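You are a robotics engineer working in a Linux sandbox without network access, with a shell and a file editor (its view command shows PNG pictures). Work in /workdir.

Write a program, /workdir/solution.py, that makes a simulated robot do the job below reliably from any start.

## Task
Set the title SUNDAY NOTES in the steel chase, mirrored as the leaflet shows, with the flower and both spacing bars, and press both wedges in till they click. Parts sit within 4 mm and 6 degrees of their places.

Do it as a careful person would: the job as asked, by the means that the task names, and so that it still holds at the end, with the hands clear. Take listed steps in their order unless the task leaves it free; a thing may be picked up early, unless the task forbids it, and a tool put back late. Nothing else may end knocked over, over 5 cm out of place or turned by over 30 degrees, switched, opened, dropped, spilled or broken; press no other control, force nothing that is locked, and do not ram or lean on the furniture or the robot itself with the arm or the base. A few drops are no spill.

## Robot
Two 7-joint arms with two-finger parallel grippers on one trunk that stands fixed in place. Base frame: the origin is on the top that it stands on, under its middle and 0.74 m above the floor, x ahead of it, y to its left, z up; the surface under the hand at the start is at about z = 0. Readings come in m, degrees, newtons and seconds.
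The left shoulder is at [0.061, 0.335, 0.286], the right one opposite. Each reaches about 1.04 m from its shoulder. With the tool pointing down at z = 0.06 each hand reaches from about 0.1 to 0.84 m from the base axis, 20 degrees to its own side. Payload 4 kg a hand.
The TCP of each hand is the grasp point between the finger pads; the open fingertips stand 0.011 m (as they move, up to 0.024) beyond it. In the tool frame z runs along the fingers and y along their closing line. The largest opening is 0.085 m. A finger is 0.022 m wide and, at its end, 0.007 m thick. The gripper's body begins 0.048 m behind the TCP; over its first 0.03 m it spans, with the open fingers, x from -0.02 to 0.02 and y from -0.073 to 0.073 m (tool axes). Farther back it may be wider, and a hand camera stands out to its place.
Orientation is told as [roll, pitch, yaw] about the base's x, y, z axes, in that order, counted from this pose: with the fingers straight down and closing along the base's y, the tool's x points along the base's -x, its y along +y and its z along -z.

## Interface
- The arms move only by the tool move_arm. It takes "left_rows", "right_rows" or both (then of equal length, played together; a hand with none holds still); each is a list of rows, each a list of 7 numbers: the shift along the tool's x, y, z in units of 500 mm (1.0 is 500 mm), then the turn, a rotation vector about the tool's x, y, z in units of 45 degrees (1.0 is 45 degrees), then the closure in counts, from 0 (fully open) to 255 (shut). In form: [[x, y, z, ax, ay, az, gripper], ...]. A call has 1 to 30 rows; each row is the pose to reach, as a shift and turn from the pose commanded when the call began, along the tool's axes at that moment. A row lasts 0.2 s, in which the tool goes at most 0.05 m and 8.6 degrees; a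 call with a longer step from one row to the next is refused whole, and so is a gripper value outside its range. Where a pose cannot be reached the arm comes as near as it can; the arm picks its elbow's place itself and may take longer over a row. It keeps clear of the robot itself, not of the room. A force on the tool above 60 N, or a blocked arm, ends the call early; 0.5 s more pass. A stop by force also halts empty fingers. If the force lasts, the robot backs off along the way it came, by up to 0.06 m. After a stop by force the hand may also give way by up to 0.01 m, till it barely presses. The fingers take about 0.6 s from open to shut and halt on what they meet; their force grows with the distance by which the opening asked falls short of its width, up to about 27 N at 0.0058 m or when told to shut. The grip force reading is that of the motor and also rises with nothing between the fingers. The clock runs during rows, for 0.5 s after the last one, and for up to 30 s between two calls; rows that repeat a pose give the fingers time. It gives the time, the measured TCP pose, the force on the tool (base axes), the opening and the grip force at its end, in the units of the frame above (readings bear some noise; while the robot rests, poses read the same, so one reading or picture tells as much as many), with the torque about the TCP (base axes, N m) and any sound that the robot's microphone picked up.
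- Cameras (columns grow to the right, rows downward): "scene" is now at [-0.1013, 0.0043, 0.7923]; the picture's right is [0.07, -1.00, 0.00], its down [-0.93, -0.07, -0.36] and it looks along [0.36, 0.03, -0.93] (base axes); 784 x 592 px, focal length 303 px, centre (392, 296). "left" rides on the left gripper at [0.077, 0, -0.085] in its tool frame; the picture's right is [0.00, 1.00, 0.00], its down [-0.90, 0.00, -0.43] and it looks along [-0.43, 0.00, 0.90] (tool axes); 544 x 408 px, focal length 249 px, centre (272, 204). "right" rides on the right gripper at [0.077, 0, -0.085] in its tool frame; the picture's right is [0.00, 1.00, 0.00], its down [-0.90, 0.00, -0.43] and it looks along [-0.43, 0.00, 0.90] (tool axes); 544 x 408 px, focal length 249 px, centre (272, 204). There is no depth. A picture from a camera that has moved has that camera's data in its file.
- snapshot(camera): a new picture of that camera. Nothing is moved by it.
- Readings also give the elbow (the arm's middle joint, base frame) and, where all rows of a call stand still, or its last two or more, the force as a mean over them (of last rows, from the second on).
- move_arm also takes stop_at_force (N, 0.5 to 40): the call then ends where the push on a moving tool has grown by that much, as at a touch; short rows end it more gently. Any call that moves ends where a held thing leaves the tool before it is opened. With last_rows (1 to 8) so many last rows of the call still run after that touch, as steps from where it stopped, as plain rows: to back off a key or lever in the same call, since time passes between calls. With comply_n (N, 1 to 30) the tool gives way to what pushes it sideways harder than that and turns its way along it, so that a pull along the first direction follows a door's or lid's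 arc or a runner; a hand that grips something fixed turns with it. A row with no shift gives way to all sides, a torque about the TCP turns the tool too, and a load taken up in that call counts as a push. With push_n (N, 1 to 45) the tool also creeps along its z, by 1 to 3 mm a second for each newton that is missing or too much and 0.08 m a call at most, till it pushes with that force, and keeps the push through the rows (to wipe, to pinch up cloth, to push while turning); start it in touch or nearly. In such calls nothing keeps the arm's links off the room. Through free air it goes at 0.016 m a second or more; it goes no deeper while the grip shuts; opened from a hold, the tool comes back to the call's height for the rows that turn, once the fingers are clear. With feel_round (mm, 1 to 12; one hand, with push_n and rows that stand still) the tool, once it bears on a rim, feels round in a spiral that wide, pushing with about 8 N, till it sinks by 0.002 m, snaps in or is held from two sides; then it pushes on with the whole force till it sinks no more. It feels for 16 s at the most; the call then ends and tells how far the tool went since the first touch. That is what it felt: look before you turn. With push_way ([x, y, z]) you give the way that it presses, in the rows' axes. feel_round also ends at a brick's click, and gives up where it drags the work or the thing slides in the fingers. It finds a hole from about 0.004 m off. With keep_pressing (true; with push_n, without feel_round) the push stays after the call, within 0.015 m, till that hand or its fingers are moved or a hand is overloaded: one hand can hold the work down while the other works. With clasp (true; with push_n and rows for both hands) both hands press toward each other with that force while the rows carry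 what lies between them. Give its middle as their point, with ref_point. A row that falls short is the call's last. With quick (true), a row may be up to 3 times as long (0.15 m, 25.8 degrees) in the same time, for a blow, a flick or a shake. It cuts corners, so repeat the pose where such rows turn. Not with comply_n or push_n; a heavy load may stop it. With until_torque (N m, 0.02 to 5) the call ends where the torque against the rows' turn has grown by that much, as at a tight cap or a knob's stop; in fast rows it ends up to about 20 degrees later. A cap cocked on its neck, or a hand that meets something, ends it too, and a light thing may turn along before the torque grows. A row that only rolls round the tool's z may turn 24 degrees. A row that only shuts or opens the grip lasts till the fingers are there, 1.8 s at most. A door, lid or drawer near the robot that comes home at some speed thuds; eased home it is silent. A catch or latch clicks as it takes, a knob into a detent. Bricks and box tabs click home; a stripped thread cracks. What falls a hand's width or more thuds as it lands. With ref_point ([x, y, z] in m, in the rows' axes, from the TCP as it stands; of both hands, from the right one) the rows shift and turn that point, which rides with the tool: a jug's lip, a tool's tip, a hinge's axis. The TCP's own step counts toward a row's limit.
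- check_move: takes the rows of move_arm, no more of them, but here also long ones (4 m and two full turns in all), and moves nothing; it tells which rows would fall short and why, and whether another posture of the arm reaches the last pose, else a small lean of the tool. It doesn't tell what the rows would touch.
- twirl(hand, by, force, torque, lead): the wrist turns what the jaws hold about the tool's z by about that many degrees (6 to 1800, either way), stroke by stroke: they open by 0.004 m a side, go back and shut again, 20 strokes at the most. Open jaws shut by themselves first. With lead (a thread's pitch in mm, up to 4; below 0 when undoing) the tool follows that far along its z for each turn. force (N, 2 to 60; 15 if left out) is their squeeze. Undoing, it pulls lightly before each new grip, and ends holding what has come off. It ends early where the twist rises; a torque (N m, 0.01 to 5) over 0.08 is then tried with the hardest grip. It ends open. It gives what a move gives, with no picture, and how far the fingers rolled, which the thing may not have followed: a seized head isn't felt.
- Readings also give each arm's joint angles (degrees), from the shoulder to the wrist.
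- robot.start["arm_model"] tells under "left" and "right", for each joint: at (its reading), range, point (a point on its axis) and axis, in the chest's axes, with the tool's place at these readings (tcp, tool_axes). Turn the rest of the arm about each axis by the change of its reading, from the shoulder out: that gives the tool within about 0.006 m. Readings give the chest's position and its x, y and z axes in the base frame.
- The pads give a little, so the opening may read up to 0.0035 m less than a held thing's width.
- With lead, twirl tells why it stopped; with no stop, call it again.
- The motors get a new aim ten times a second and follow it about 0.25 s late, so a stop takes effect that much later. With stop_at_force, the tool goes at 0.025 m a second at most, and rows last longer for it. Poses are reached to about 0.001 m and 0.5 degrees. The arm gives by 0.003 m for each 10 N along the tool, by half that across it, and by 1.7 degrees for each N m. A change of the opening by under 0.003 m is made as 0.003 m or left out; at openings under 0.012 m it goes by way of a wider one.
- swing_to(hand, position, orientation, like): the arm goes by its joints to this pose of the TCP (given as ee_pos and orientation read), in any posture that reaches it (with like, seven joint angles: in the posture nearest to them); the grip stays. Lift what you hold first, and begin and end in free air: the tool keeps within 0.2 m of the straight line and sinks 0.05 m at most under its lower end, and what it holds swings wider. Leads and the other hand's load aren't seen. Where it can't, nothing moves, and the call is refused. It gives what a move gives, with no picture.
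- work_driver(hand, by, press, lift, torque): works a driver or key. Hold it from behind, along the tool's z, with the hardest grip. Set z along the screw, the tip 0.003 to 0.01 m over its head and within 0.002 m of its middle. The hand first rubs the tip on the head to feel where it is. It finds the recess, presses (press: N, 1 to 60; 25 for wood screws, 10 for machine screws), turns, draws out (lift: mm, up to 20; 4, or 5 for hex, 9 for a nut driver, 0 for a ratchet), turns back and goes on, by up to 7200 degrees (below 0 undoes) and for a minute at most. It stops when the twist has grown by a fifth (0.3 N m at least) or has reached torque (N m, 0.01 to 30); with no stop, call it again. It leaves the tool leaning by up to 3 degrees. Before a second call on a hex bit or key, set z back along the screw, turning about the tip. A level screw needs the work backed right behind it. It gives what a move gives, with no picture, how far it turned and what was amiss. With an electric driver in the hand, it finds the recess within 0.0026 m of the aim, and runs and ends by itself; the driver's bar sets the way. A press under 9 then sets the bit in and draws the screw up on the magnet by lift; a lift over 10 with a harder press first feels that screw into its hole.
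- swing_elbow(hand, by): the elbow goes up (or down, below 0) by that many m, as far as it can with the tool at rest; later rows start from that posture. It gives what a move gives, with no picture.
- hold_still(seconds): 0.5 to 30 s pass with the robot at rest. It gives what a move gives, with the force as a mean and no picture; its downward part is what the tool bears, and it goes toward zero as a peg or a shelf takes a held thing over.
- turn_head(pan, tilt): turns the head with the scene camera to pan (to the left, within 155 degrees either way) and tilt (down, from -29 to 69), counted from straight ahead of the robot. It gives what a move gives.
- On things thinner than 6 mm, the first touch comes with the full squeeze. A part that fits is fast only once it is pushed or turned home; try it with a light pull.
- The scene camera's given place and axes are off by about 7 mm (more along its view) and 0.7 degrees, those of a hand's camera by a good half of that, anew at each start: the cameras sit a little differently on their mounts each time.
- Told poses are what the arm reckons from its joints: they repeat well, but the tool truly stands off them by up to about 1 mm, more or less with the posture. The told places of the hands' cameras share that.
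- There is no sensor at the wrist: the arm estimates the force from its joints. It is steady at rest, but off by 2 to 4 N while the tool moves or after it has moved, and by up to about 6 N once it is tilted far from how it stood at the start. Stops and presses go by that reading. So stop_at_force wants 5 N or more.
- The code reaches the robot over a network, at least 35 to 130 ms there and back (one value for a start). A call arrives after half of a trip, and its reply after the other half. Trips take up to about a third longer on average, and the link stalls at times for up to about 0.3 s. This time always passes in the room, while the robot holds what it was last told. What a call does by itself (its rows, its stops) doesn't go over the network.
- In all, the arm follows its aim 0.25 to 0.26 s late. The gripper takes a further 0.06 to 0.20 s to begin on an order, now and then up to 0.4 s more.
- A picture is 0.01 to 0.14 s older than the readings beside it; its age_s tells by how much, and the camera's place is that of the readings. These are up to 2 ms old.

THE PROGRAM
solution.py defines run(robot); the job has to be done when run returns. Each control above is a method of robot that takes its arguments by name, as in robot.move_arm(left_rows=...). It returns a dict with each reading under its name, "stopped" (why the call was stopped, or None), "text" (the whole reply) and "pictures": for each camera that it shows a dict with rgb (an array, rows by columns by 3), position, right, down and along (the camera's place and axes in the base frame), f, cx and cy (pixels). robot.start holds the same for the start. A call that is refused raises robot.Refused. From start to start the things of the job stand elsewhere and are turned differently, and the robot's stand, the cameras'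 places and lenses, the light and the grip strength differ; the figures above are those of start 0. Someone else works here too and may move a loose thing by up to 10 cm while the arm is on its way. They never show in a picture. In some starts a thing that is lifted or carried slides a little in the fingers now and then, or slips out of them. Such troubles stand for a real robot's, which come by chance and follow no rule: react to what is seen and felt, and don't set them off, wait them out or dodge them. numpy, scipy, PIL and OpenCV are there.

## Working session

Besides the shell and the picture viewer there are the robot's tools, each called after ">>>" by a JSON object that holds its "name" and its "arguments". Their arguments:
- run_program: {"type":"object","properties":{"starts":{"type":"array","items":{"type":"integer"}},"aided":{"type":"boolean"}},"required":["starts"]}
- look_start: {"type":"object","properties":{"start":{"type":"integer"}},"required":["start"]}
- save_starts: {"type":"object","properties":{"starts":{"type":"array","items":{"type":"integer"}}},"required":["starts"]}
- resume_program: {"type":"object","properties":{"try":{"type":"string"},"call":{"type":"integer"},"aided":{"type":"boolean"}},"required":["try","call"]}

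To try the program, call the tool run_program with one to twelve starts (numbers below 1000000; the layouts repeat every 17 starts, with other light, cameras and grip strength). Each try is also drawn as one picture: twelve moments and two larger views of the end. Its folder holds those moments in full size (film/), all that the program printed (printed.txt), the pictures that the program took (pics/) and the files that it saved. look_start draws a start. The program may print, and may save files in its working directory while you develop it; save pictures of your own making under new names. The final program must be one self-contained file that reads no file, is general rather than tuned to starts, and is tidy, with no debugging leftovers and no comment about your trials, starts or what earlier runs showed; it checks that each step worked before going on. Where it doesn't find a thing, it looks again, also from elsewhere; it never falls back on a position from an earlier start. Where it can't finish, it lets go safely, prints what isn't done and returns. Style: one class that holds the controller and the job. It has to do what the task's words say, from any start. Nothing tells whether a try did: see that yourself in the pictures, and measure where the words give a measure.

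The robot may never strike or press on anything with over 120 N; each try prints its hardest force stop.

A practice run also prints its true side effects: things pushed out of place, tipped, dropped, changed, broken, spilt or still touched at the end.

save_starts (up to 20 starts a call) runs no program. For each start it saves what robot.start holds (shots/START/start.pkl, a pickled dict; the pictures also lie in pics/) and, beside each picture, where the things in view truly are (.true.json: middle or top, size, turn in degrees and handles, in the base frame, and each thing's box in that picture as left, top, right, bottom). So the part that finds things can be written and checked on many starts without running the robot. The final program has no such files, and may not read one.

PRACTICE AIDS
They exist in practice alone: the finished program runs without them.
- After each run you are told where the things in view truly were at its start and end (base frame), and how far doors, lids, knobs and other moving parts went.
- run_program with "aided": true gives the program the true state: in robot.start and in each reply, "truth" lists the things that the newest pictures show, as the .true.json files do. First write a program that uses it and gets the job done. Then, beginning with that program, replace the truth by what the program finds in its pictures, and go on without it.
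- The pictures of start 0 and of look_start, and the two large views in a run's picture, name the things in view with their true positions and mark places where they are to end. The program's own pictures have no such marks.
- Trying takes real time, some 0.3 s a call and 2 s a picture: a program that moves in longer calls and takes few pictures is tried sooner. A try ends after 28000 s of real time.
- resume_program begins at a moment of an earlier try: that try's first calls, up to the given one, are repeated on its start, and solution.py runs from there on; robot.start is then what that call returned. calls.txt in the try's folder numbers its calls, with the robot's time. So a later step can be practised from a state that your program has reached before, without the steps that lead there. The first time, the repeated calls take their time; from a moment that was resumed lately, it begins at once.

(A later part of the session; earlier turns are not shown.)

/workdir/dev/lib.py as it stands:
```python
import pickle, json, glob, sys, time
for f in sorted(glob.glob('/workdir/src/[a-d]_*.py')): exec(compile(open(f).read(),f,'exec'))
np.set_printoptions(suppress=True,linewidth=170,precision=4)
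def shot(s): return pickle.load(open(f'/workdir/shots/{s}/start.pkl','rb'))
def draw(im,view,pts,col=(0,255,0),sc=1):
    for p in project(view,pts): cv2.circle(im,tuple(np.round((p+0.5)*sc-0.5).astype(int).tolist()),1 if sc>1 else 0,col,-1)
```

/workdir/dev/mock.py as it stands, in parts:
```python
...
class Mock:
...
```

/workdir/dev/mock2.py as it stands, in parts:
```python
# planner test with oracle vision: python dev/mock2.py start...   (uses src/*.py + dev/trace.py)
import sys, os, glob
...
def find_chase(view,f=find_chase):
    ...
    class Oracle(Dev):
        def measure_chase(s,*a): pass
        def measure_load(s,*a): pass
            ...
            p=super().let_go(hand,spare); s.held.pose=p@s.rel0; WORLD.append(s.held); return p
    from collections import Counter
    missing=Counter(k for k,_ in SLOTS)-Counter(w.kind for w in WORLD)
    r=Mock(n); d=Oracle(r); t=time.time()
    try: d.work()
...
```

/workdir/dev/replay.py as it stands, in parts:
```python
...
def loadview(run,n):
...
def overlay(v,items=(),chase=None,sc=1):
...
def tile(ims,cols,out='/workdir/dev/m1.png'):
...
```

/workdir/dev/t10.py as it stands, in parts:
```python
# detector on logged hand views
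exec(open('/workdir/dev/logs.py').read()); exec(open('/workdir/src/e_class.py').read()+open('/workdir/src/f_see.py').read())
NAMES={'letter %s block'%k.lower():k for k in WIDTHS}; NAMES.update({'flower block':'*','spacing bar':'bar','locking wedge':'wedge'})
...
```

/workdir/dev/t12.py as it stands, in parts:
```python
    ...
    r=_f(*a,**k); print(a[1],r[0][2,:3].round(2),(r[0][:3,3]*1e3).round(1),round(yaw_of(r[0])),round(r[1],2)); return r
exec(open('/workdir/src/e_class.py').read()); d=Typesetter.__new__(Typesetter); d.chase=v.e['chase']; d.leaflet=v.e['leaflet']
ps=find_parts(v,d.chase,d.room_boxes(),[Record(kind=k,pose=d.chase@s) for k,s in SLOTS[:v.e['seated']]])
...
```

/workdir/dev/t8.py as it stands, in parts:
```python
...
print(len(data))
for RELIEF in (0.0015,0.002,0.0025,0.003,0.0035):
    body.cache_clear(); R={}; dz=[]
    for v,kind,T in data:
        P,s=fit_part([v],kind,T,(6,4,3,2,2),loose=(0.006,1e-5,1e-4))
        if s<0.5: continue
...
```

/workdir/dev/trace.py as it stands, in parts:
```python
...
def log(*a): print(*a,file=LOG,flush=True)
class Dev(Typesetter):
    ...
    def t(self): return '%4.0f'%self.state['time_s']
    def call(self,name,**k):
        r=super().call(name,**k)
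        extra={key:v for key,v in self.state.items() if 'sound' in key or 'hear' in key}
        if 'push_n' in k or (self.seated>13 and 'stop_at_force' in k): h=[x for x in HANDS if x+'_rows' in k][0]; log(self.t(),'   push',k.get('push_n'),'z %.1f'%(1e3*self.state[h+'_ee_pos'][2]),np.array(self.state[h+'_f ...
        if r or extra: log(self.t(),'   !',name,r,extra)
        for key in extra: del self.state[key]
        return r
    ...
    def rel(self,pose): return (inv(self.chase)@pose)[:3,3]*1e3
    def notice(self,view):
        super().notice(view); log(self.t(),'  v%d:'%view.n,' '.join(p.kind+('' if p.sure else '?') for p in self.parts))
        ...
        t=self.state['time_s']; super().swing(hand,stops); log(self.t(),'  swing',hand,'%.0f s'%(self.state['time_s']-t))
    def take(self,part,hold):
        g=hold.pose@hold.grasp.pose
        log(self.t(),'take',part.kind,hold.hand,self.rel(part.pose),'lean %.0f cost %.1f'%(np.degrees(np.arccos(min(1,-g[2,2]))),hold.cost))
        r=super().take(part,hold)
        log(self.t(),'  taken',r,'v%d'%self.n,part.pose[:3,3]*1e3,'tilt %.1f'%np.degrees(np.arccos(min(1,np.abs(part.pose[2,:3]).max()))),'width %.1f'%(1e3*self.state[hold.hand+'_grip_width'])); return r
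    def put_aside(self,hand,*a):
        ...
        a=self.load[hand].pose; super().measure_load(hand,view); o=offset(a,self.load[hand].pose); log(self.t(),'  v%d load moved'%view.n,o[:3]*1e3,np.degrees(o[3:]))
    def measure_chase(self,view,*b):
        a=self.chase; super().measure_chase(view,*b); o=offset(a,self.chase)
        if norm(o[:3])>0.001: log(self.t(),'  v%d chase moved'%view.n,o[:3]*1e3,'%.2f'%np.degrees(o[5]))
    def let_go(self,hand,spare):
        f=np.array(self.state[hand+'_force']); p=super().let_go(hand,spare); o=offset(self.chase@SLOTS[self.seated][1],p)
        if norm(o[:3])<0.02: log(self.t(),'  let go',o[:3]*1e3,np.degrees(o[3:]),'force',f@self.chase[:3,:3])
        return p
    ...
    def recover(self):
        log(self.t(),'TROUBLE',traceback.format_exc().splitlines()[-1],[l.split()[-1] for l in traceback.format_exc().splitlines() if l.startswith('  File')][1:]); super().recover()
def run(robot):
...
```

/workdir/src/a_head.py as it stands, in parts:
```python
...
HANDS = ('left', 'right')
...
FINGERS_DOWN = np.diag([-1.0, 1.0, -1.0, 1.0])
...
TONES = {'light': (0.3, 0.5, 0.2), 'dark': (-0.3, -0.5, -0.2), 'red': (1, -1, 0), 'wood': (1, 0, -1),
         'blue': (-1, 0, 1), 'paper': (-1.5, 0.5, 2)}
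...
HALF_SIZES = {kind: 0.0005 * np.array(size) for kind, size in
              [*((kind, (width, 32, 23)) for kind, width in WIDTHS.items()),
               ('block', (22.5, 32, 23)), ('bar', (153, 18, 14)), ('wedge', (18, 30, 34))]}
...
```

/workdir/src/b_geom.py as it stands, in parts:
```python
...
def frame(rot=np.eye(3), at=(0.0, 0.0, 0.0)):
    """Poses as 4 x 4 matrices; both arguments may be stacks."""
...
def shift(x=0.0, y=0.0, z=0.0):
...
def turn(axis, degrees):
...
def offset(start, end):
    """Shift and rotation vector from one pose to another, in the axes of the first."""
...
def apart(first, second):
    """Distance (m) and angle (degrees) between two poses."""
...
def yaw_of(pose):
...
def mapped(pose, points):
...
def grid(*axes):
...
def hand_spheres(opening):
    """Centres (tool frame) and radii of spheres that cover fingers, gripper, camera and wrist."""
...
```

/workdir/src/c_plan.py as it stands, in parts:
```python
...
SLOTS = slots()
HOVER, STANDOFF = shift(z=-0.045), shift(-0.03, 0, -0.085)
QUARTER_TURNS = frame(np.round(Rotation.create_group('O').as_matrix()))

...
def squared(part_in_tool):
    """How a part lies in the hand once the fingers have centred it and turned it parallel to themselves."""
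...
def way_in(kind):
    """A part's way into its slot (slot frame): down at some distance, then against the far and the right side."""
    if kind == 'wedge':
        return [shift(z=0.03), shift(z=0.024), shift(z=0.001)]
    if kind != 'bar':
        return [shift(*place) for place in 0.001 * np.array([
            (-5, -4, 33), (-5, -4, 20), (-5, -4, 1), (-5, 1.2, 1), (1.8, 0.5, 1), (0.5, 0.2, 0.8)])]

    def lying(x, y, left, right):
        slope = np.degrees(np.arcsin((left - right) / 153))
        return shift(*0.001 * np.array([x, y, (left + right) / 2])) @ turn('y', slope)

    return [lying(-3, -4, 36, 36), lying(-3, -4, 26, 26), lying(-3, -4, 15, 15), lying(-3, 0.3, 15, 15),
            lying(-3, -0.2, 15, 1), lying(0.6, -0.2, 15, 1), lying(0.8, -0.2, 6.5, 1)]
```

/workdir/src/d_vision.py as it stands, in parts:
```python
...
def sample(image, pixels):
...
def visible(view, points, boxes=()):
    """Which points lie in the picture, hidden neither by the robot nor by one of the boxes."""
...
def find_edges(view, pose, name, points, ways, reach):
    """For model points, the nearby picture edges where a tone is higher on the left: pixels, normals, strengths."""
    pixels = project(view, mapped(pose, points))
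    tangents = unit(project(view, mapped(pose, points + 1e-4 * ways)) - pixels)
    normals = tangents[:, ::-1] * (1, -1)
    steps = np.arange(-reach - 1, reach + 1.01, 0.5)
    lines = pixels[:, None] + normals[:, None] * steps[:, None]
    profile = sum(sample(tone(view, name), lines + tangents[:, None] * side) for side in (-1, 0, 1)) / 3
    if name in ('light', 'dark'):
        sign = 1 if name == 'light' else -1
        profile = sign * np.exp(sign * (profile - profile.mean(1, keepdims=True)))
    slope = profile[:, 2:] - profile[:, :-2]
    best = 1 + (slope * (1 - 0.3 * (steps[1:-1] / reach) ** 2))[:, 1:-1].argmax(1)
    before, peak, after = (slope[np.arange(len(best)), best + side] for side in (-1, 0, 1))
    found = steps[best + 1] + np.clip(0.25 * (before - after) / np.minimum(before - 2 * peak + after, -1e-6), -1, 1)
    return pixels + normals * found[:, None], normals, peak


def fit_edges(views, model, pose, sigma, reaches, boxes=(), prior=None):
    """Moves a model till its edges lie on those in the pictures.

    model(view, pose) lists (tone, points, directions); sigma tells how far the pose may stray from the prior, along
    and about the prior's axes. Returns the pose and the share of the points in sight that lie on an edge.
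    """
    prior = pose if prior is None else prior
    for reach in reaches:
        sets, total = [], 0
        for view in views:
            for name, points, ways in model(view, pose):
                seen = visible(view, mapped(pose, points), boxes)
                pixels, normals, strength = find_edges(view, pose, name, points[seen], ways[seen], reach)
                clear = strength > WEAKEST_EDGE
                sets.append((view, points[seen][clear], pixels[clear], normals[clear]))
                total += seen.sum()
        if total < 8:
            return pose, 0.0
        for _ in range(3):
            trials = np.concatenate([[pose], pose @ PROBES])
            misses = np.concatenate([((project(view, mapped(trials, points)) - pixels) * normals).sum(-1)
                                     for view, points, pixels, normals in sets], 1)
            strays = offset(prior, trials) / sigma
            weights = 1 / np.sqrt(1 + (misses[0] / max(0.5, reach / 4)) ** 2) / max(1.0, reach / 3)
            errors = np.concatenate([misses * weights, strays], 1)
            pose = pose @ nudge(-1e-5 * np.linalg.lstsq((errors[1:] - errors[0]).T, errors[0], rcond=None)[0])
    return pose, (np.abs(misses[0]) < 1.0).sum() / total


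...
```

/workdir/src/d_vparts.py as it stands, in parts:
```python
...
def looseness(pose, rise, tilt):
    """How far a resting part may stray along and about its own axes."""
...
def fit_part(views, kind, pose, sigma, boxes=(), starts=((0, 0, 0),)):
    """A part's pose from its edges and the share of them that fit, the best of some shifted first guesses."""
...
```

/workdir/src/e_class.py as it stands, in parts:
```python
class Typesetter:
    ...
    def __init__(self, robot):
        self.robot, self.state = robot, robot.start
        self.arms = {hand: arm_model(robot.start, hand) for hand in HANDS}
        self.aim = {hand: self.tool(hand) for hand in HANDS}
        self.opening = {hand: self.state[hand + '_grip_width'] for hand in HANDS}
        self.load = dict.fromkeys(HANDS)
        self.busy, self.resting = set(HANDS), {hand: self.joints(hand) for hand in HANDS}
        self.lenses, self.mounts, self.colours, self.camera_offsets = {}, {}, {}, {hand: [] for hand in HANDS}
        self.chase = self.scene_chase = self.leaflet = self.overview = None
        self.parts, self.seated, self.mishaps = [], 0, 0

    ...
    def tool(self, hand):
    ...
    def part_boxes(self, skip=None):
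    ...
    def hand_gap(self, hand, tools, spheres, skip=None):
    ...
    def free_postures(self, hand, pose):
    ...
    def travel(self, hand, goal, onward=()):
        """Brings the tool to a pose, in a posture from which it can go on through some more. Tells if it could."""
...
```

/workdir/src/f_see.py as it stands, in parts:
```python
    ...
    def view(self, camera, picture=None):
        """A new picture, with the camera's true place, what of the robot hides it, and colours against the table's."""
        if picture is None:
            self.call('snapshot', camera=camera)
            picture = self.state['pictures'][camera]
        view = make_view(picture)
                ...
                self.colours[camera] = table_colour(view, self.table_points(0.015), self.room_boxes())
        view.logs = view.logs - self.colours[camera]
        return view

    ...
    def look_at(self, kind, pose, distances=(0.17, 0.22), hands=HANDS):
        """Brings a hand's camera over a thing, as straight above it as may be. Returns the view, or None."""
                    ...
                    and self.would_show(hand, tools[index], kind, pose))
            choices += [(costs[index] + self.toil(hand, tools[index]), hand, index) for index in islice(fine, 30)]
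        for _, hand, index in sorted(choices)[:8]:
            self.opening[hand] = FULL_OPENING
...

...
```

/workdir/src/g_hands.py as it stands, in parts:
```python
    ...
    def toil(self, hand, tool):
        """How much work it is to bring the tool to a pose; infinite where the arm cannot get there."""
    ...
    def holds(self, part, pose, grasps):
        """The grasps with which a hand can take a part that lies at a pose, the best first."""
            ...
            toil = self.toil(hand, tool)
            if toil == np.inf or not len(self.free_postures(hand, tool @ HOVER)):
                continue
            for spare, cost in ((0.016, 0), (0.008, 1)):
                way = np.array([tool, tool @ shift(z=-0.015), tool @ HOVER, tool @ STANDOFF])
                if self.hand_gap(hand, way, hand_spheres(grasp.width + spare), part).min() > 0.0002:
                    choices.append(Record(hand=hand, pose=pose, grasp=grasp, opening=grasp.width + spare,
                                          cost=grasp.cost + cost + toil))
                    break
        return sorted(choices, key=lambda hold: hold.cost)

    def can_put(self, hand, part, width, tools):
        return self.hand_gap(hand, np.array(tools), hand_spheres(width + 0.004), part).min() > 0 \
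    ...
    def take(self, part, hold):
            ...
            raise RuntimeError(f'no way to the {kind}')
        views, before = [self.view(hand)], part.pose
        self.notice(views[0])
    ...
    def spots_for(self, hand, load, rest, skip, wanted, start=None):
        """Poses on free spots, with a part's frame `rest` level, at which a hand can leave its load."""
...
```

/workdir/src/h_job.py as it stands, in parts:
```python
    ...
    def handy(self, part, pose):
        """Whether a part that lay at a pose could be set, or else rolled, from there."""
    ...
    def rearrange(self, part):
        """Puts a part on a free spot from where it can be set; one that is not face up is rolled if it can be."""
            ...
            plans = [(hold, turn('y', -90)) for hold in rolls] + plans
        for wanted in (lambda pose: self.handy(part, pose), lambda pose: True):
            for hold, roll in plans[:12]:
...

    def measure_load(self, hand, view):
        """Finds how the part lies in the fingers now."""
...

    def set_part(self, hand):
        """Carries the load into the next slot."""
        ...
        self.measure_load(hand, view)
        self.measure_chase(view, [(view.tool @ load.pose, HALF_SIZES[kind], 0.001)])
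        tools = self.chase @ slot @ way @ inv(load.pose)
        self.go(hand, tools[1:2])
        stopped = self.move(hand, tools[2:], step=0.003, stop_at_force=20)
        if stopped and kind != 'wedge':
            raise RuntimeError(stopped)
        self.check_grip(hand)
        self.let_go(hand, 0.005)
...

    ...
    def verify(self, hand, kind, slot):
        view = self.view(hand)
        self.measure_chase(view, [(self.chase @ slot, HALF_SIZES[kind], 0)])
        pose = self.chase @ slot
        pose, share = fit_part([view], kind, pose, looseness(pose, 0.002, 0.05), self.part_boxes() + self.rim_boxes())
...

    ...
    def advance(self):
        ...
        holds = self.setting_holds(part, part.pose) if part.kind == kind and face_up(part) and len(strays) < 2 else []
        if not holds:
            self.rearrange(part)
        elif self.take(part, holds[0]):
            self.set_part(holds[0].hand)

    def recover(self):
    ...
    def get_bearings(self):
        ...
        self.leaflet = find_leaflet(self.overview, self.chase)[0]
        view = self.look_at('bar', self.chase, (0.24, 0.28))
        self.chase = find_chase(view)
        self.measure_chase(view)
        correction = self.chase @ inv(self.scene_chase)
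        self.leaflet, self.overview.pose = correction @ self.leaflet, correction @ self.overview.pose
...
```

View /workdir/dev/m1.png

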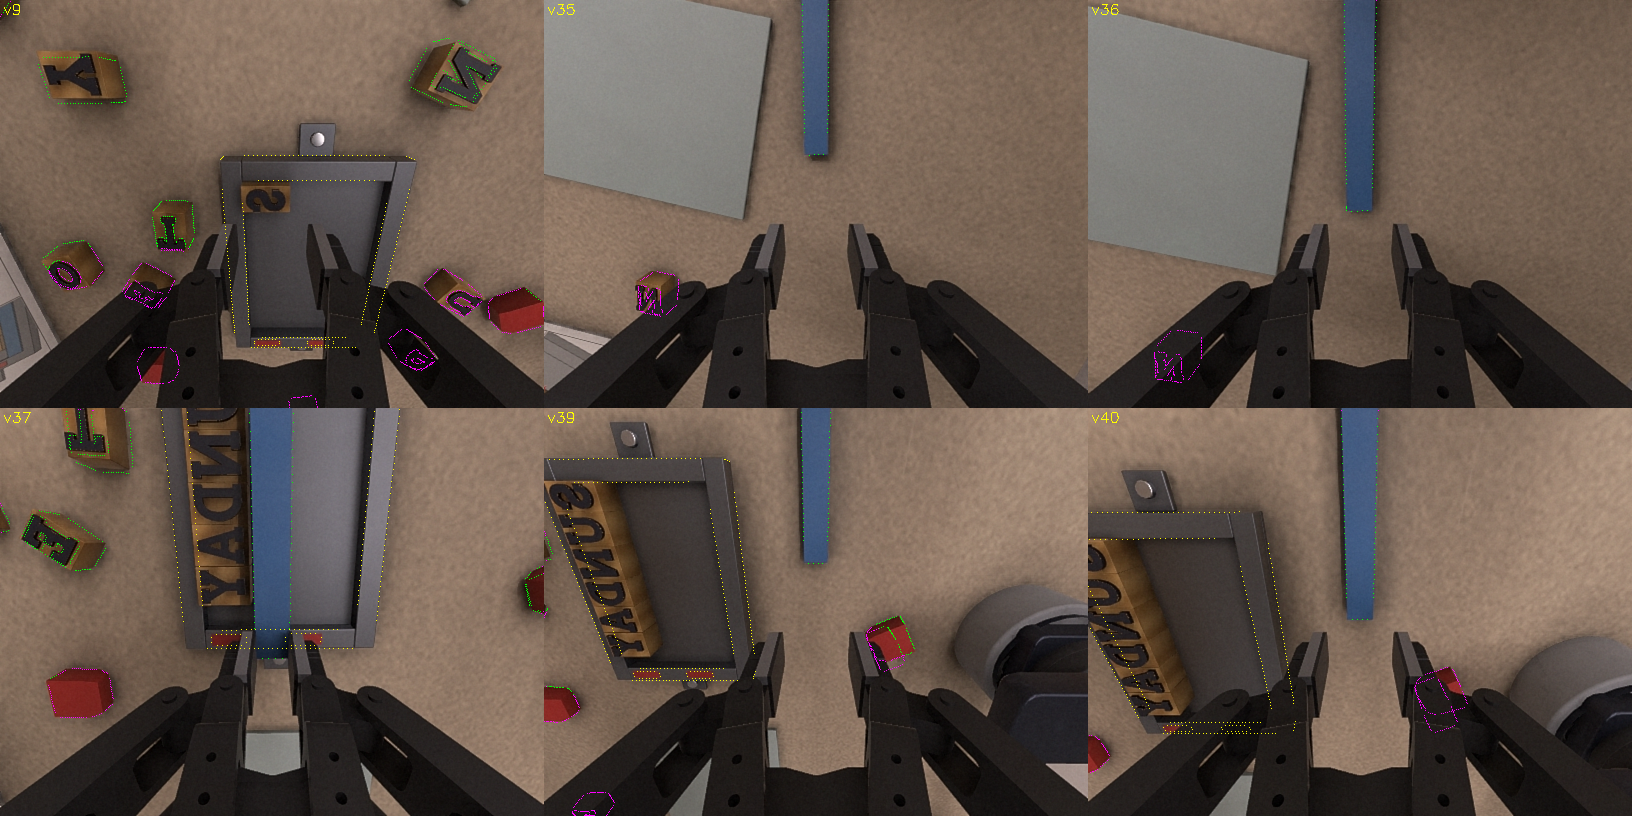

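```bash
cd /workdir; python - <<'E'
s=open('src/d_vision.py').read()
a=s.index("    profile = sum(sample(tone"); b=s.index("def fit_edges(")
s=s[:a]+'''    strip = np.float32(lines[:, :, None] + tangents[:, None, None] * [[-1], [0], [1]]).reshape(len(lines), -1, 2)
    logs = cv2.remap(view.logs, strip, None, cv2.INTER_LINEAR, borderMode=cv2.BORDER_REPLICATE)
    logs = logs.reshape(len(lines), -1, 3, 3).mean(2)
    profile, rows = logs @ TONES[name], np.arange(len(lines))[:, None]
    slope = profile[:, 2:] - profile[:, :-2]
    rough = (slope * (1 - 0.3 * (steps[1:-1] / reach) ** 2))[:, 2:-2].argmax(1)[:, None] + 2
    colours = np.exp(logs)
    change = colours[:, 2:] - colours[:, :-2]
    steepness = (change * change[rows, rough]).sum(-1)
    best = rough - 2 + steepness[rows, np.clip(rough + np.arange(-2, 3), 1, slope.shape[1] - 2)].argmax(1)[:, None]
    before, peak, after = steepness[rows, np.clip(best + np.arange(-1, 2), 0, slope.shape[1] - 1)].T
    fine = np.clip(0.25 * (before - after) / np.minimum(before - 2 * peak + after, -1e-9), -0.5, 0.5)
    return pixels + normals * (steps[best[:, 0] + 1] + fine)[:, None], normals, slope[rows, rough][:, 0]


'''+s[b:]
s=s.replace("steps = np.arange(-reach - 1, reach + 1.01, 0.5)","steps = np.arange(-reach - 1.5, reach + 1.51, 0.5)")
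s=s.replace("""                seen = visible(view, mapped(pose, points), boxes)
""","""                seen = visible(view, mapped(pose, points), boxes)
                if not seen.any():
                    continue
""")
s=s.replace("view.logs - self","view.logs - self")
open('src/d_vision.py','w').write(s)
s=open('src/f_see.py').read()
s=s.replace("view.logs = view.logs - self.colours[camera]","view.logs, view.tones = view.logs - self.colours[camera], {}")
open('src/f_see.py','w').write(s)
s=open('dev/t8.py').read()
s=s.replace("P,s=fit_part([v],kind,T,(6,4,3,2,2),loose=(0.006,1e-5,1e-4))","P,s=fit_part([v],kind,T,looseness(T,1e-5,1e-4))").replace("(0.0015,0.002,0.0025,0.003,0.0035)","(0.002,0.0025,0.003)").replace("            px,nr","            if not len(p): continue\n            px,nr")
open('dev/t8.py','w').write(s)
E
python dev/t8.py
cat > dev/t13.py <<'E'
exec(open('/workdir/dev/replay.py').read())
for ns,(x,y,yaw) in (((35,36),(0.239,0.366,-167)),((39,40),(0.18,-0.148,-90)),((43,44),(0.539,-0.33,135))):
    vs=[loadview(15,n) for n in ns]; T=shift(x,y,0.007)@turn('z',yaw)
    for views in (vs[:1],vs[1:],vs):
        P,s=fit_part(views,'bar',T,looseness(T,0.004,0.15),(),grid(*[(0,-0.003,0.003)]*2,[0])); print(((P-T)[:3,3]*1e3).round(1),np.degrees(offset(T,P)[3:]).round(1),round(s,2),end=' | ')
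    print()
ims=[]
for n in (8,9,15,16,19,20,23,24,28,29,32,33,37):
    v=loadview(15,n); C0=loadview(15,3).e['chase']; boxes=[(C0@s,HALF_SIZES[k],0) for k,s in SLOTS[:v.e['seated']+(v.e['load']['left'] is None)]]
    l=v.e['load']['left']
    if l: boxes.append((v.tool@l.pose,HALF_SIZES[l.kind],0.001))
    out=[]
    for reaches in ((8,5,3,2,2),(3,2,2)):
        C,s=fit_edges([v],chase_edges,C0,np.array([0.004,0.004,0.001,0.002,0.002,0.02]),reaches,boxes); o=offset(C0,C); out.append('%s %.2f (%.2f)'%((o[:3]*1e3).round(1),np.degrees(o[5]),s))
    print(n,'cam side',np.sign(C0[:3,0]@v.tool[:3,0]),*out)
    if n in (9,16): ims.append(overlay(v,(),C,2)[230:750,380:900])
tile(ims,2)
E
python dev/t13.py
```

```text
209
0.002 obl dark high 0.04/0.35 | obl dark low -0.03/0.29 | obl share 0.89/0.89 | obl wood high 0.08/0.47 | obl wood low 0.16/0.38 | top dark high 0.08/0.25 | top dark low 0.26/0.42 | top share 0.94/0.93 | top wood high 0.00/0.38 | top wood low 0.08/0.63
0.0025 obl dark high 0.15/0.40 | obl dark low 0.18/0.33 | obl share 0.90/0.89 | obl wood high -0.02/0.46 | obl wood low 0.01/0.30 | top dark high 0.10/0.27 | top dark low 0.33/0.46 | top share 0.93/0.92 | top wood high -0.11/0.39 | top wood low 0.04/0.65
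0.003 obl dark high 0.20/0.47 | obl dark low 0.45/0.57 | obl share 0.88/0.87 | obl wood high -0.12/0.51 | obl wood low -0.06/0.30 | top dark high 0.12/0.29 | top dark low 0.37/0.49 | top share 0.92/0.91 | top wood high -0.26/0.45 | top wood low 0.00/0.66
[ 0.5 -0.1 -0.8] [ 0.9 -1.  -0.6] 1.0 | [ 0.5  0.1 -0.2] [ 0.1  0.3 -0.5] 1.0 | [ 0.5 -0.  -0.2] [ 1.4  0.3 -0.5] 1.0 | 
[ 0.1 -0.8  0.3] [ 0.6 -0.6 -0.1] 1.0 | [ 0.1 -0.6  0.7] [-0.1 -0.4 -0.1] 1.0 | [ 0.1 -1.   0.6] [ 0.4  0.4 -0.1] 1.0 | 
[-0.  -0.5  1. ] [-0.1  0.  -0.4] 1.0 | [-0.1 -0.4  1.2] [-0.1  0.  -0.5] 1.0 | [-0.  -0.5  1.2] [-0.2 -0.1 -0.5] 1.0 | 
8 cam side 1.0 [1.4 0.7 0.6] -0.18 (0.74) [1.4 0.7 0.6] -0.19 (0.74)
9 cam side 1.0 [-3.   0.5  0.8] -0.23 (0.77) [1.7 0.4 0.7] -0.20 (0.77)
15 cam side -1.0 [ 0.3  0.7 -0.7] -0.10 (0.75) [-0.7  0.4  0.4] -0.15 (0.74)
16 cam side -1.0 [-0.   0.5 -0. ] -0.22 (0.86) [0.1 0.3 0.7] -0.15 (0.74)
19 cam side -1.0 [-0.1  0.8 -0.3] -0.00 (0.80) [-0.   0.6  0.5] 0.02 (0.79)
20 cam side -1.0 [-0.4  0.9 -0.3] 0.06 (0.74) [-0.4  0.7  0.3] 0.01 (0.75)
23 cam side -1.0 [-0.2  0.8 -0.6] 0.09 (0.80) [-0.1  0.6  0.2] 0.01 (0.82)
24 cam side -1.0 [-0.1  0.5  0.4] -0.10 (0.84) [-0.1  0.5  0.4] -0.12 (0.79)
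28 cam side 1.0 [0.3 0.9 0.5] -0.14 (0.76) [0.3 0.9 0.5] -0.14 (0.76)
29 cam side 1.0 [-4.  -4.1  0.2] 2.30 (0.38) [ 0.4  0.3 -0.5] -0.02 (0.59)
32 cam side -1.0 [ 0.5  0.8 -0.6] -0.02 (0.42) [ 0.5  0.7 -0.3] -0.01 (0.53)
33 cam side -1.0 [ 0.2  1.1 -0.5] -0.01 (0.61) [0.  0.8 0. ] -0.13 (0.48)
37 cam side 1.0 [-0.2  1.  -0.7] -0.13 (0.65) [0.1 0.5 0.1] -0.15 (0.66)
```

View /workdir/dev/m1.png

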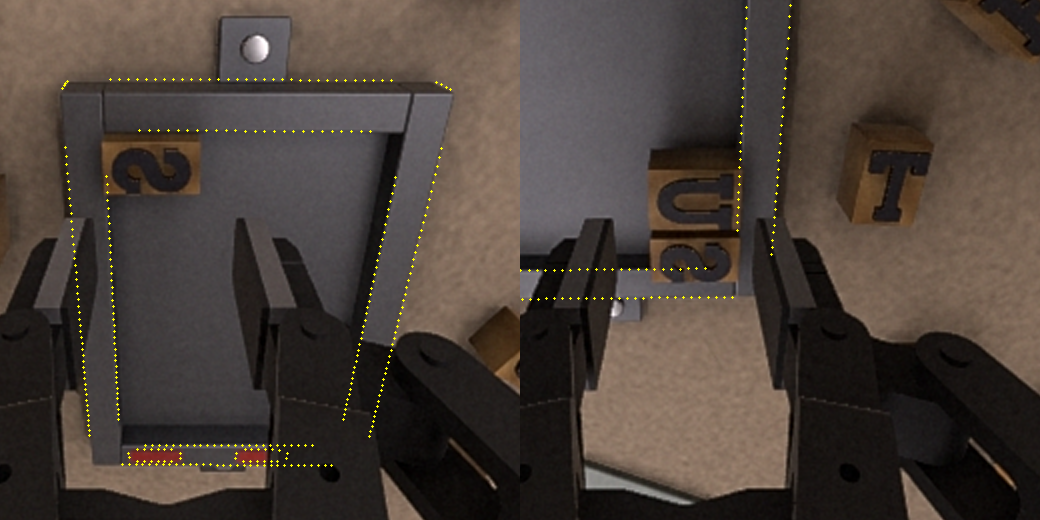

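```bash
cd /workdir; cat /tmp/ma.txt /tmp/mb.txt | uniq -c | cut -c1-200 | tail -n +4; python dev/t12.py 15 45 | tail -3; python - <<'E'
s=open('src/f_see.py').read()
a=s.index("    def measure_chase("); b=s.index("    def notice(")
s=s[:a]+'''    def sight_chase(self, hand):
        """Looks at the whole chase with a hand, whose own errors then go into its idea of where the chase is."""
        view = self.look_at('bar', self.chase @ shift(z=0.01), (0.2, 0.24, 0.28), [hand])
        found = view and find_chase(view)
        if found is None or apart(found, self.chase)[0] > 0.06 or apart(found, self.chase)[1] > 10:
            raise RuntimeError(f'the {hand} hand does not find the chase')
        self.chase = self.chases[hand] = self.fit_chase(view, found, 0.004)
        return view

    def fit_chase(self, view, pose, lengthwise, boxes=()):
        """The chase's pose in a view, near a given one; `lengthwise` tells how far it may stray along x."""
        sigma = np.array([lengthwise, 0.002, 0.0003, 0.002, 0.002, 0.02])
        pose, share = fit_edges([view], chase_edges, pose, sigma, (3, 3, 2, 2), [*self.part_boxes(), *boxes])
        if share < 0.3:
            raise RuntimeError('the chase does not show where it should')
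        return frame(at=pose[:3, 3]) @ turn('z', yaw_of(pose))

'''+s[b:]
s=s.replace("choices += [(costs[index] + self.toil(hand, tools[index]), hand, index) for index in islice(fine, 30)]\n        for _, hand, index in sorted(choices)[:8]:","choices += [(costs[index] + self.toil(hand, tools[index]), hand, index) for index in islice(fine, 30)]\n        for _, hand, index in sorted(choices)[:10]:")
open('src/f_see.py','w').write(s)

s=open('src/e_class.py').read()
s=s.replace("self.parts, self.seated, self.mishaps = [], 0, 0","self.chases, self.parts, self.seated, self.mishaps = {}, [], 0, 0")
open('src/e_class.py','w').write(s)

s=open('src/g_hands.py').read()
a=s.index("    def take("); b=s.index("        views, before =")
s=s[:a]+'''    def approach(self, holds):
        """Brings a hand near a part for the first of some holds to which there is a way, and returns that."""
        for hold in islice(holds, 8):
            tool, self.opening[hold.hand] = hold.pose @ hold.grasp.pose, hold.opening
            if self.travel(hold.hand, tool @ hold.standoff, [tool @ HOVER, tool]):
                return hold
        return None

    def take(self, part, hold):
        """Measures a part in two pictures, grips it and lifts it. Tells if it was as planned for."""
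        hand, kind, grasp = hold.hand, part.kind, hold.grasp
'''+s[b:]
a=s.index("            if toil == np.inf or"); b=s.index("        return sorted(choices, key=lambda hold: hold.cost)")
s=s[:a]+'''            if toil == np.inf or not len(self.free_postures(hand, tool @ HOVER)):
                continue
            way = np.array([tool, tool @ shift(z=-0.015), tool @ HOVER])
            spare = next((spare for spare in (0.016, 0.008)
                          if self.hand_gap(hand, way, hand_spheres(grasp.width + spare), part).min() > 0.0002), None)
            standoff = spare and next((step for step in STANDOFFS if len(self.free_postures(hand, tool @ step))
                                       and self.hand_gap(hand, tool @ step, hand_spheres(0.05)) > 0.008), None)
            if standoff is not None:
                choices.append(Record(hand=hand, pose=pose, grasp=grasp, opening=grasp.width + spare,
                                      standoff=standoff, cost=grasp.cost + toil + (spare < 0.01)))
'''+s[b:]
open('src/g_hands.py','w').write(s)

s=open('src/c_plan.py').read()
s=s.replace("HOVER, STANDOFF = shift(z=-0.045), shift(-0.03, 0, -0.085)\n","""HOVER = shift(z=-0.045)
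STANDOFFS = [shift(x, y, -0.085) for x, y in ((-0.015, 0.04), (-0.015, -0.04), (0.02, 0.04), (0.02, -0.04), (0, 0))]
""")
s=s.replace("lying(-3, -0.2, 15, 1), lying(0.6, -0.2, 15, 1), lying(0.8, -0.2, 6.5, 1)]","lying(-3, -0.2, 15, 2), lying(1.2, -0.2, 15, 2), lying(1.5, -0.2, 6.5, 1.5)]")
open('src/c_plan.py','w').write(s)

s=open('src/h_job.py').read()
a=s.index("        for wanted in ("); b=s.index("    def measure_load(")
s=s[:a]+'''        for hold, roll in plans:
            hold.rest = hold.grasp.box @ roll
            hold.load = Record(kind=part.kind, width=hold.grasp.width, pose=squared(inv(hold.grasp.pose)))
        for wanted in (lambda pose: self.handy(part, pose), lambda pose: True):
            hold = self.approach(hold for hold, _ in plans[:20] if any(
                True for _ in self.spots_for(hold.hand, hold.load, hold.rest, part, wanted, hold.pose @ hold.grasp.pose)))
            if hold:
                if self.take(part, hold):
                    self.put_aside(hold.hand, hold.rest, wanted)
                return
        raise RuntimeError(f'no hand can take the {part.kind}')

'''+s[b:]
s=s.replace("        self.measure_chase(view, [(view.tool @ load.pose, HALF_SIZES[kind], 0.001)])\n","        self.chase = self.fit_chase(view, self.chases[hand], 0.0002, [(view.tool @ load.pose, HALF_SIZES[kind], 0.001)])\n")
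s=s.replace("        self.measure_chase(view, [(self.chase @ slot, HALF_SIZES[kind], 0)])\n","")
s=s.replace("""        if not holds:
            self.rearrange(part)
        elif self.take(part, holds[0]):
            self.set_part(holds[0].hand)
""","""        if holds and holds[0].hand not in self.chases:
            return self.notice(self.sight_chase(holds[0].hand))
        hold = self.approach(hold for hold in holds if hold.hand in self.chases)
        if not hold:
            self.rearrange(part)
        elif self.take(part, hold):
            self.set_part(hold.hand)
""")
s=s.replace("""        view = self.look_at('bar', self.chase, (0.24, 0.28))
        self.chase = find_chase(view)
        self.measure_chase(view)
""","""        view = self.sight_chase(min(HANDS, key=lambda hand: self.toil(hand, self.chase @ shift(z=0.1) @ FINGERS_DOWN)))
""")
s=s.replace("""        stopped = self.move(hand, tools[2:], step=0.003, stop_at_force=20)
        if stopped and kind != 'wedge':
            raise RuntimeError(stopped)
""","""        for tool in tools[2:]:
            stopped = self.move(hand, [tool], step=0.003, stop_at_force=15)
            if stopped and kind != 'wedge' and apart(tool, self.tool(hand))[0] > 0.003:
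                raise RuntimeError(stopped)
""")
open('src/h_job.py','w').write(s)

s=open('dev/trace.py').read()
a=s.index("    def measure_chase("); b=s.index("    def let_go(")
s=s[:a]+'''    def fit_chase(self,view,pose,*b):
        r=super().fit_chase(view,pose,*b); o=offset(pose,r); log(self.t(),'  v%d chase'%view.n,o[:3]*1e3,'%.2f'%np.degrees(o[5])); return r
    def move(self,hand,corners,*a,**k):
        r=super().move(hand,corners,*a,**k); l=self.load[hand]
        if l and k.get('stop_at_force')==15 and l.kind in ('bar','wedge'):
            o=offset(self.chase@SLOTS[self.seated][1],self.tool(hand)@l.pose); log(self.t(),'    at',o[:3]*1e3,np.degrees(o[3:]),'force',np.array(self.state[hand+'_force'])@self.chase[:3,:3])
        return r
'''+s[b:]
s=s.replace("if r or extra: log(self.t(),'   !',name,r,extra)","if r or extra: log(self.t(),'   !',name,(r or '')[:70],extra or '')")
s=s.replace("splitlines()[-1],[l","splitlines()[-1][:90],[l")
open('dev/trace.py','w').write(s)
s=open('dev/mock2.py').read()
s=s.replace("def measure_chase(s,*a): pass","def fit_chase(s,view,pose,*a): return pose")
s=s.replace("    from collections import Counter\n","    from collections import Counter\n    print=lambda *a,_p=__builtins__.print,**k: None if a[0]=='Trouble:' else _p(*a,**k)\n")
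s=s.replace("    r=Mock(n);","    for i,k in enumerate(missing): WORLD.append(Record(kind=k,pose=shift(0.25,0.1-0.05*i,0.0115)))\n    r=Mock(n);")
open('dev/mock2.py','w').write(s)
E
python dev/build.py dev/trace.py; pkill -f mock2; (python dev/mock2.py 1 2 3 4 5 6 7 > /tmp/ma.txt 2>&1 &) ; (python dev/mock2.py 8 10 11 13 14 15 16 > /tmp/mb.txt 2>&1 &)
```

```text
     13 Trouble: no hand can take the bar
      1 start 2 seated 6 sim 314 s, 220 calls, 41 pics, cpu 57 s aside 4 swings 11 trouble 13 {'S': 1}
     13 Trouble: no way to the Y
      1 start 8 seated 5 sim 219 s, 154 calls, 31 pics, cpu 23 s aside 2 swings 6 trouble 13 
     13 Trouble: no way to the E
      1 start 10 seated 10 sim 300 s, 218 calls, 42 pics, cpu 16 s aside 1 swings 6 trouble 13 
      1 start 11 seated 4 sim 438 s, 413 calls, 169 pics, cpu 54 s aside 2 swings 6 trouble 0 {'E': 1}
      1 start 12 seated 16 sim 480 s, 343 calls, 66 pics, cpu 23 s aside 4 swings 7 trouble 0 
bar [-0.   -0.01  1.  ] [ 551.2 -320.     9.3] 132 1.0
-> * True [0.01 0.   1.  ] [ 496.6 -231.2   10.9] 1091 1.13
-> bar True [-0.   -0.01  1.  ] [ 551.2 -320.     9.3] 1478 1.4
1580 lines
```

>>> {"name": "run_program", "arguments": {"starts": [9], "aided": true}}

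```text
start 9: the program ran to its end; ended at 2983 s after 1799 calls; force stops 0; side effects: none; picture: runs/016_start9/film.png
truly, at the start (base frame, m): letter s block middle [0.238, -0.361, 0.017], turned 5.0 degrees; letter u block middle [0.305, -0.041, 0.016], turned 49.0 degrees; letter n block middle [0.229, -0.189, 0.012], turned -111.0 degrees; letter d block middle [0.196, 0.051, 0.012], turned -126.0 degrees; letter a block middle [0.297, 0.156, 0.017], turned 99.0 degrees; letter y block middle [0.445, -0.19, 0.012], turned 90.0 degrees; spacing bar middle [0.239, 0.366, 0.007], turned -167.0 degrees; letter n block middle [0.476, 0.257, 0.012], turned -86.0 degrees; letter o block middle [0.496, -0.052, 0.012], turned 13.0 degrees; letter t block middle [0.408, -0.09, 0.012], turned -4.0 degrees; letter e block middle [0.44, -0.031, 0.012], turned -126.0 degrees; letter s block middle [0.176, -0.106, 0.012], turned -13.0 degrees; flower block middle [0.497, -0.231, 0.012], turned -59.0 degrees; spacing bar middle [0.539, -0.33, 0.007], turned 135.0 degrees; locking wedge middle [0.114, 0.0, 0.009], turned 26.0 degrees; locking wedge middle [0.452, 0.078, 0.009], turned 179.0 degrees
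truly, at the end (base frame, m): letter s block middle [0.238, -0.361, 0.017], turned 5.0 degrees; letter u block middle [0.34, -0.097, 0.016], turned -90.0 degrees; letter n block middle [0.34, -0.073, 0.016], turned -90.0 degrees; letter d block middle [0.196, 0.051, 0.012], turned -126.0 degrees; letter a block middle [0.297, 0.156, 0.017], turned 99.0 degrees; letter y block middle [0.445, -0.19, 0.012], turned 90.0 degrees; spacing bar middle [0.239, 0.366, 0.007], turned -167.0 degrees; letter n block middle [0.476, 0.257, 0.012], turned -86.0 degrees; letter o block middle [0.496, -0.052, 0.012], turned 13.0 degrees; letter t block middle [0.408, -0.09, 0.012], turned -4.0 degrees; letter e block middle [0.44, -0.031, 0.012], turned -126.0 degrees; letter s block middle [0.339, -0.118, 0.016], turned 90.0 degrees; flower block middle [0.497, -0.231, 0.012], turned -59.0 degrees; spacing bar middle [0.539, -0.33, 0.007], turned 135.0 degrees; locking wedge middle [0.114, 0.0, 0.009], turned 26.0 degrees; locking wedge middle [0.452, 0.078, 0.009], turned 179.0 degrees
Trouble: the S is not in the left hand
Trouble: the arm fell short
seated 3 time 2983 pictures 467 cpu 237
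```

```bash
cd /workdir; grep -v "v[0-9]*:" runs/016_start9/trace.txt | uniq | cut -c1-260 | sed -n '/bar/,$p' | grep -v swing | head -110
```

```text
(no output)
```

```bash
cd /workdir; sed -n '8,22p' runs/016_start9/trace.txt | cut -c1-130; echo ...; grep -n "take D" runs/016_start9/trace.txt | head -2; sed -n '/take D/,$p' runs/016_start9/trace.txt | head -24 | cut -c1-130; cat /tmp/ma.txt /tmp/mb.txt | cut -c1-150
```

```text
  28   taken True v4 [304.9 -40.7  16.3] tilt 0.0 width 23.2
  36   put aside [-150.   100.    11.5]
  36 examine U [-150.   100.    11.5] 0
  38   v5: wedge wedge? block? O block? block? T E block? block? block? block? block? bar? bar? U
  38 examine block [-204.    -8.    17.4] 0
  40   v6: wedge wedge? block? O block? block? T E block? block? block? A block? bar? bar? U block?
  40 examine block [-116.8  -96.4   12.7] 0
  44   v7: wedge wedge? block? O block? block? T E block? D block? A block? bar? bar? U block?
  44 examine block [ -86.  -208.    12.6] 0
  48   v8: wedge wedge block? O block? block? T E block? D block? A block? bar? bar? U S
  55   swing right 5 s
  59   v9 chase [ 0.  -0.2  0.2] 0.02
  59   v9: wedge wedge block? O block? block? T E block? D block? A block? bar? bar? U S
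  63 take S left [  55.8 -128.7   11. ] lean 1 cost 0.3
  63   v10: wedge wedge block? O block? block? T E N? D A block? bar? bar? U S
...
83: 221 take D right [-100.7 -109.6   11.1] lean 1 cost 0.5
93: 255 take D right [-100.3 -108.8   11.5] lean 3 cost 0.3
 221 take D right [-100.7 -109.6   11.1] lean 1 cost 0.5
 221   v41: wedge wedge * O N Y T E bar? bar? A block?
 221   taken False v41 [195.9  50.8  11.8] tilt 1.3 width 47.6
 221 examine block [292.8 -73.5  17.8] 0
 228   swing right 5 s
 235   v42: wedge wedge * O N Y T E bar? bar? A S
 242   swing left 5 s
 242   v43: wedge wedge * O N Y T E bar? bar? A S block?
 242 examine block [-100.  -112.    17.8] 0
 250   v44: wedge * O N Y T E bar? bar? A S D block?
 255 take D right [-100.3 -108.8   11.5] lean 3 cost 0.3
 255   v45: wedge * O N Y T E bar? bar? A S block?
 255   taken False v45 [196.6  50.4  12.2] tilt 3.4 width 48.4
 255 examine block [ -57.3 -177.5   18.4] 0
 262   v46: wedge * O N Y T E bar? bar? A S wedge D
 268 take D right [-101.1 -108.5   10.3] lean 1 cost 0.5
 268   v47: wedge * O N Y T E bar? bar? A S wedge
 268   taken False v47 [197.   51.2  11. ] tilt 1.5 width 48.4
 275   swing right 5 s
 275   v48: wedge * O N Y T E bar? bar? A wedge block?
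 275 examine block [-102.  -110.    17.8] 0
 282   v49: wedge * O N Y T E bar? bar? A D block?
 287 take D right [-100.6 -108.9   11.1] lean 1 cost 0.3
 287   v50: wedge * O N Y T E bar? bar? A block?
start 1 seated 14 sim 482 s, 391 calls, 67 pics, cpu 41 s aside 6 swings 4 trouble 13 
start 2 seated 6 sim 347 s, 256 calls, 44 pics, cpu 336 s aside 5 swings 12 trouble 13 {'S': 1}
start 3 seated 16 sim 493 s, 387 calls, 69 pics, cpu 28 s aside 4 swings 6 trouble 0 {'N': 1}
start 4 seated 16 sim 560 s, 429 calls, 78 pics, cpu 33 s aside 7 swings 6 trouble 0 
start 5 seated 6 sim 243 s, 194 calls, 34 pics, cpu 454 s aside 3 swings 4 trouble 13 
start 6 seated 16 sim 800 s, 580 calls, 103 pics, cpu 52 s aside 15 swings 12 trouble 0 {'A': 1}
start 7 seated 16 sim 577 s, 429 calls, 72 pics, cpu 26 s aside 6 swings 12 trouble 0 
start 8 seated 16 sim 560 s, 421 calls, 76 pics, cpu 39 s aside 5 swings 11 trouble 0 
start 10 seated 15 sim 674 s, 562 calls, 101 pics, cpu 67 s aside 14 swings 10 trouble 13 
start 11 seated 16 sim 545 s, 412 calls, 72 pics, cpu 25 s aside 5 swings 9 trouble 0 {'E': 1}
start 13 seated 16 sim 528 s, 408 calls, 70 pics, cpu 28 s aside 5 swings 9 trouble 0 {'E': 1}
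start 14 seated 15 sim 2519 s, 2311 calls, 449 pics, cpu 414 s aside 133 swings 9 trouble 0 
start 15 seated 10 sim 2520 s, 1299 calls, 368 pics, cpu 214 s aside 2 swings 140 trouble 13 
start 16 seated 16 sim 487 s, 389 calls, 70 pics, cpu 28 s aside 5 swings 5 trouble 0 {'S': 1}
```

```bash
cd /workdir; sed -n '/^  63 take S/,/take D/p' runs/016_start9/trace.txt | grep -v "v[0-9]*:" | cut -c1-110 | grep -v "swing\|chase\|load" | head -40; python dev/t12.py 16 45 | tail -8; python dev/replay.py 16 45 47 12
```

```text
  63 take S left [  55.8 -128.7   11. ] lean 1 cost 0.3
  68 TROUBLE RuntimeError: the S is not in the left hand ['advance', 'take', 'take', 'check_grip']
  71 examine S [  57.5 -127.9   13.1] 0
  76 take S left [ 136.6 -154.5   11.2] lean 2 cost 0.2
  83   taken True v14 [ 150.7 -187.3   11.4] tilt 0.0 width 32.1
  95   let go [-1.1  0.1  0.3] [-0.2  0.3  0. ] force [-3.1 -0.9  2.6]
  96   verify [-0.2  0.5 -0.6] [ 1.7 -0.7 -1.2] 0.99
 102 take U left [-152.4   98.6   11.2] lean 6 cost 0.6
 102   taken False v17 [404.  101.2  12. ] tilt 4.4 width 47.6
 102 examine block [-306.9  165.1   13. ] 0
 106 examine block [-185.2   76.1   12.7] 0
 112 take U left [-150.8   99.4   10.4] lean 9 cost 0.6
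 112   taken False v20 [404.8  99.5  11.1] tilt 1.5 width 48.4
 112 examine block [139.  133.   17.7] 0
 118 examine block [179.1 189.   13.2] 0
 121 examine block [307.  -67.   17.7] 0
 130 examine block [-150.   98.   13.] 0
 138 take U left [-150.9   99.1   11.1] lean 11 cost 0.4
 138   taken False v26 [404.5  99.6  11.9] tilt 0.6 width 48.4
 138 examine block [304.  -70.   17.7] 0
 149 examine block [-150.   96.   13.] 0
 156 take U left [-151.1   99.2   10.8] lean 0 cost 0.1
 156   taken False v30 [404.6  99.9  11.6] tilt 0.3 width 48.4
 162 examine block [-150.   96.   13.] 0
 174 take U right [-151.1   98.6   10.6] lean 10 cost 0.6
 180   taken True v34 [403.8 100.3  11.4] tilt 0.0 width 32.1
 193   let go [-0.  -0.2  1.5] [-0.5  0.   0. ] force [-2.3 -4.8  0.1]
 194   verify [ 0.3 -0.2 -0.6] [ 0.  -1.2 -0.1] 1.0
 196 take N right [140.9 -75.1  10.5] lean 20 cost 1.4
 204   taken True v38 [ 228.6 -189.3   12.3] tilt 0.0 width 32.1
 214   let go [ 0.2 -0.   0.5] [-0.2  0.2  0.1] force [-0.8 -3.8 -0.1]
 215   verify [ 0.6 -0.4  0.1] [-0.5 -1.3 -0.3] 1.0
 221 take D right [-100.7 -109.6   11.1] lean 1 cost 0.5
block [0.06 1.   0.06] [407.1 -84.2  19. ] 88 0.57
block [0.01 1.   0.  ] [407.8 -82.4  18.5] 176 0.66
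block [-1.   -0.    0.02] [412.5 -82.8  13.8] 79 0.65
block [-1.   -0.02  0.01] [405.6 -88.7  13.6] 107 0.91
block [ 0.01 -1.    0.01] [405.6 -83.9  18.7] 86 0.5
block [ 0.01 -1.    0.  ] [407.6 -84.5  18.6] 176 0.66
block [-1.   -0.01 -0.02] [412.1 -84.7  14. ] 111 0.68
-> block False [-0.01 -0.03 -1.  ] [406.9 -88.3  12.5] 360 1.29
```

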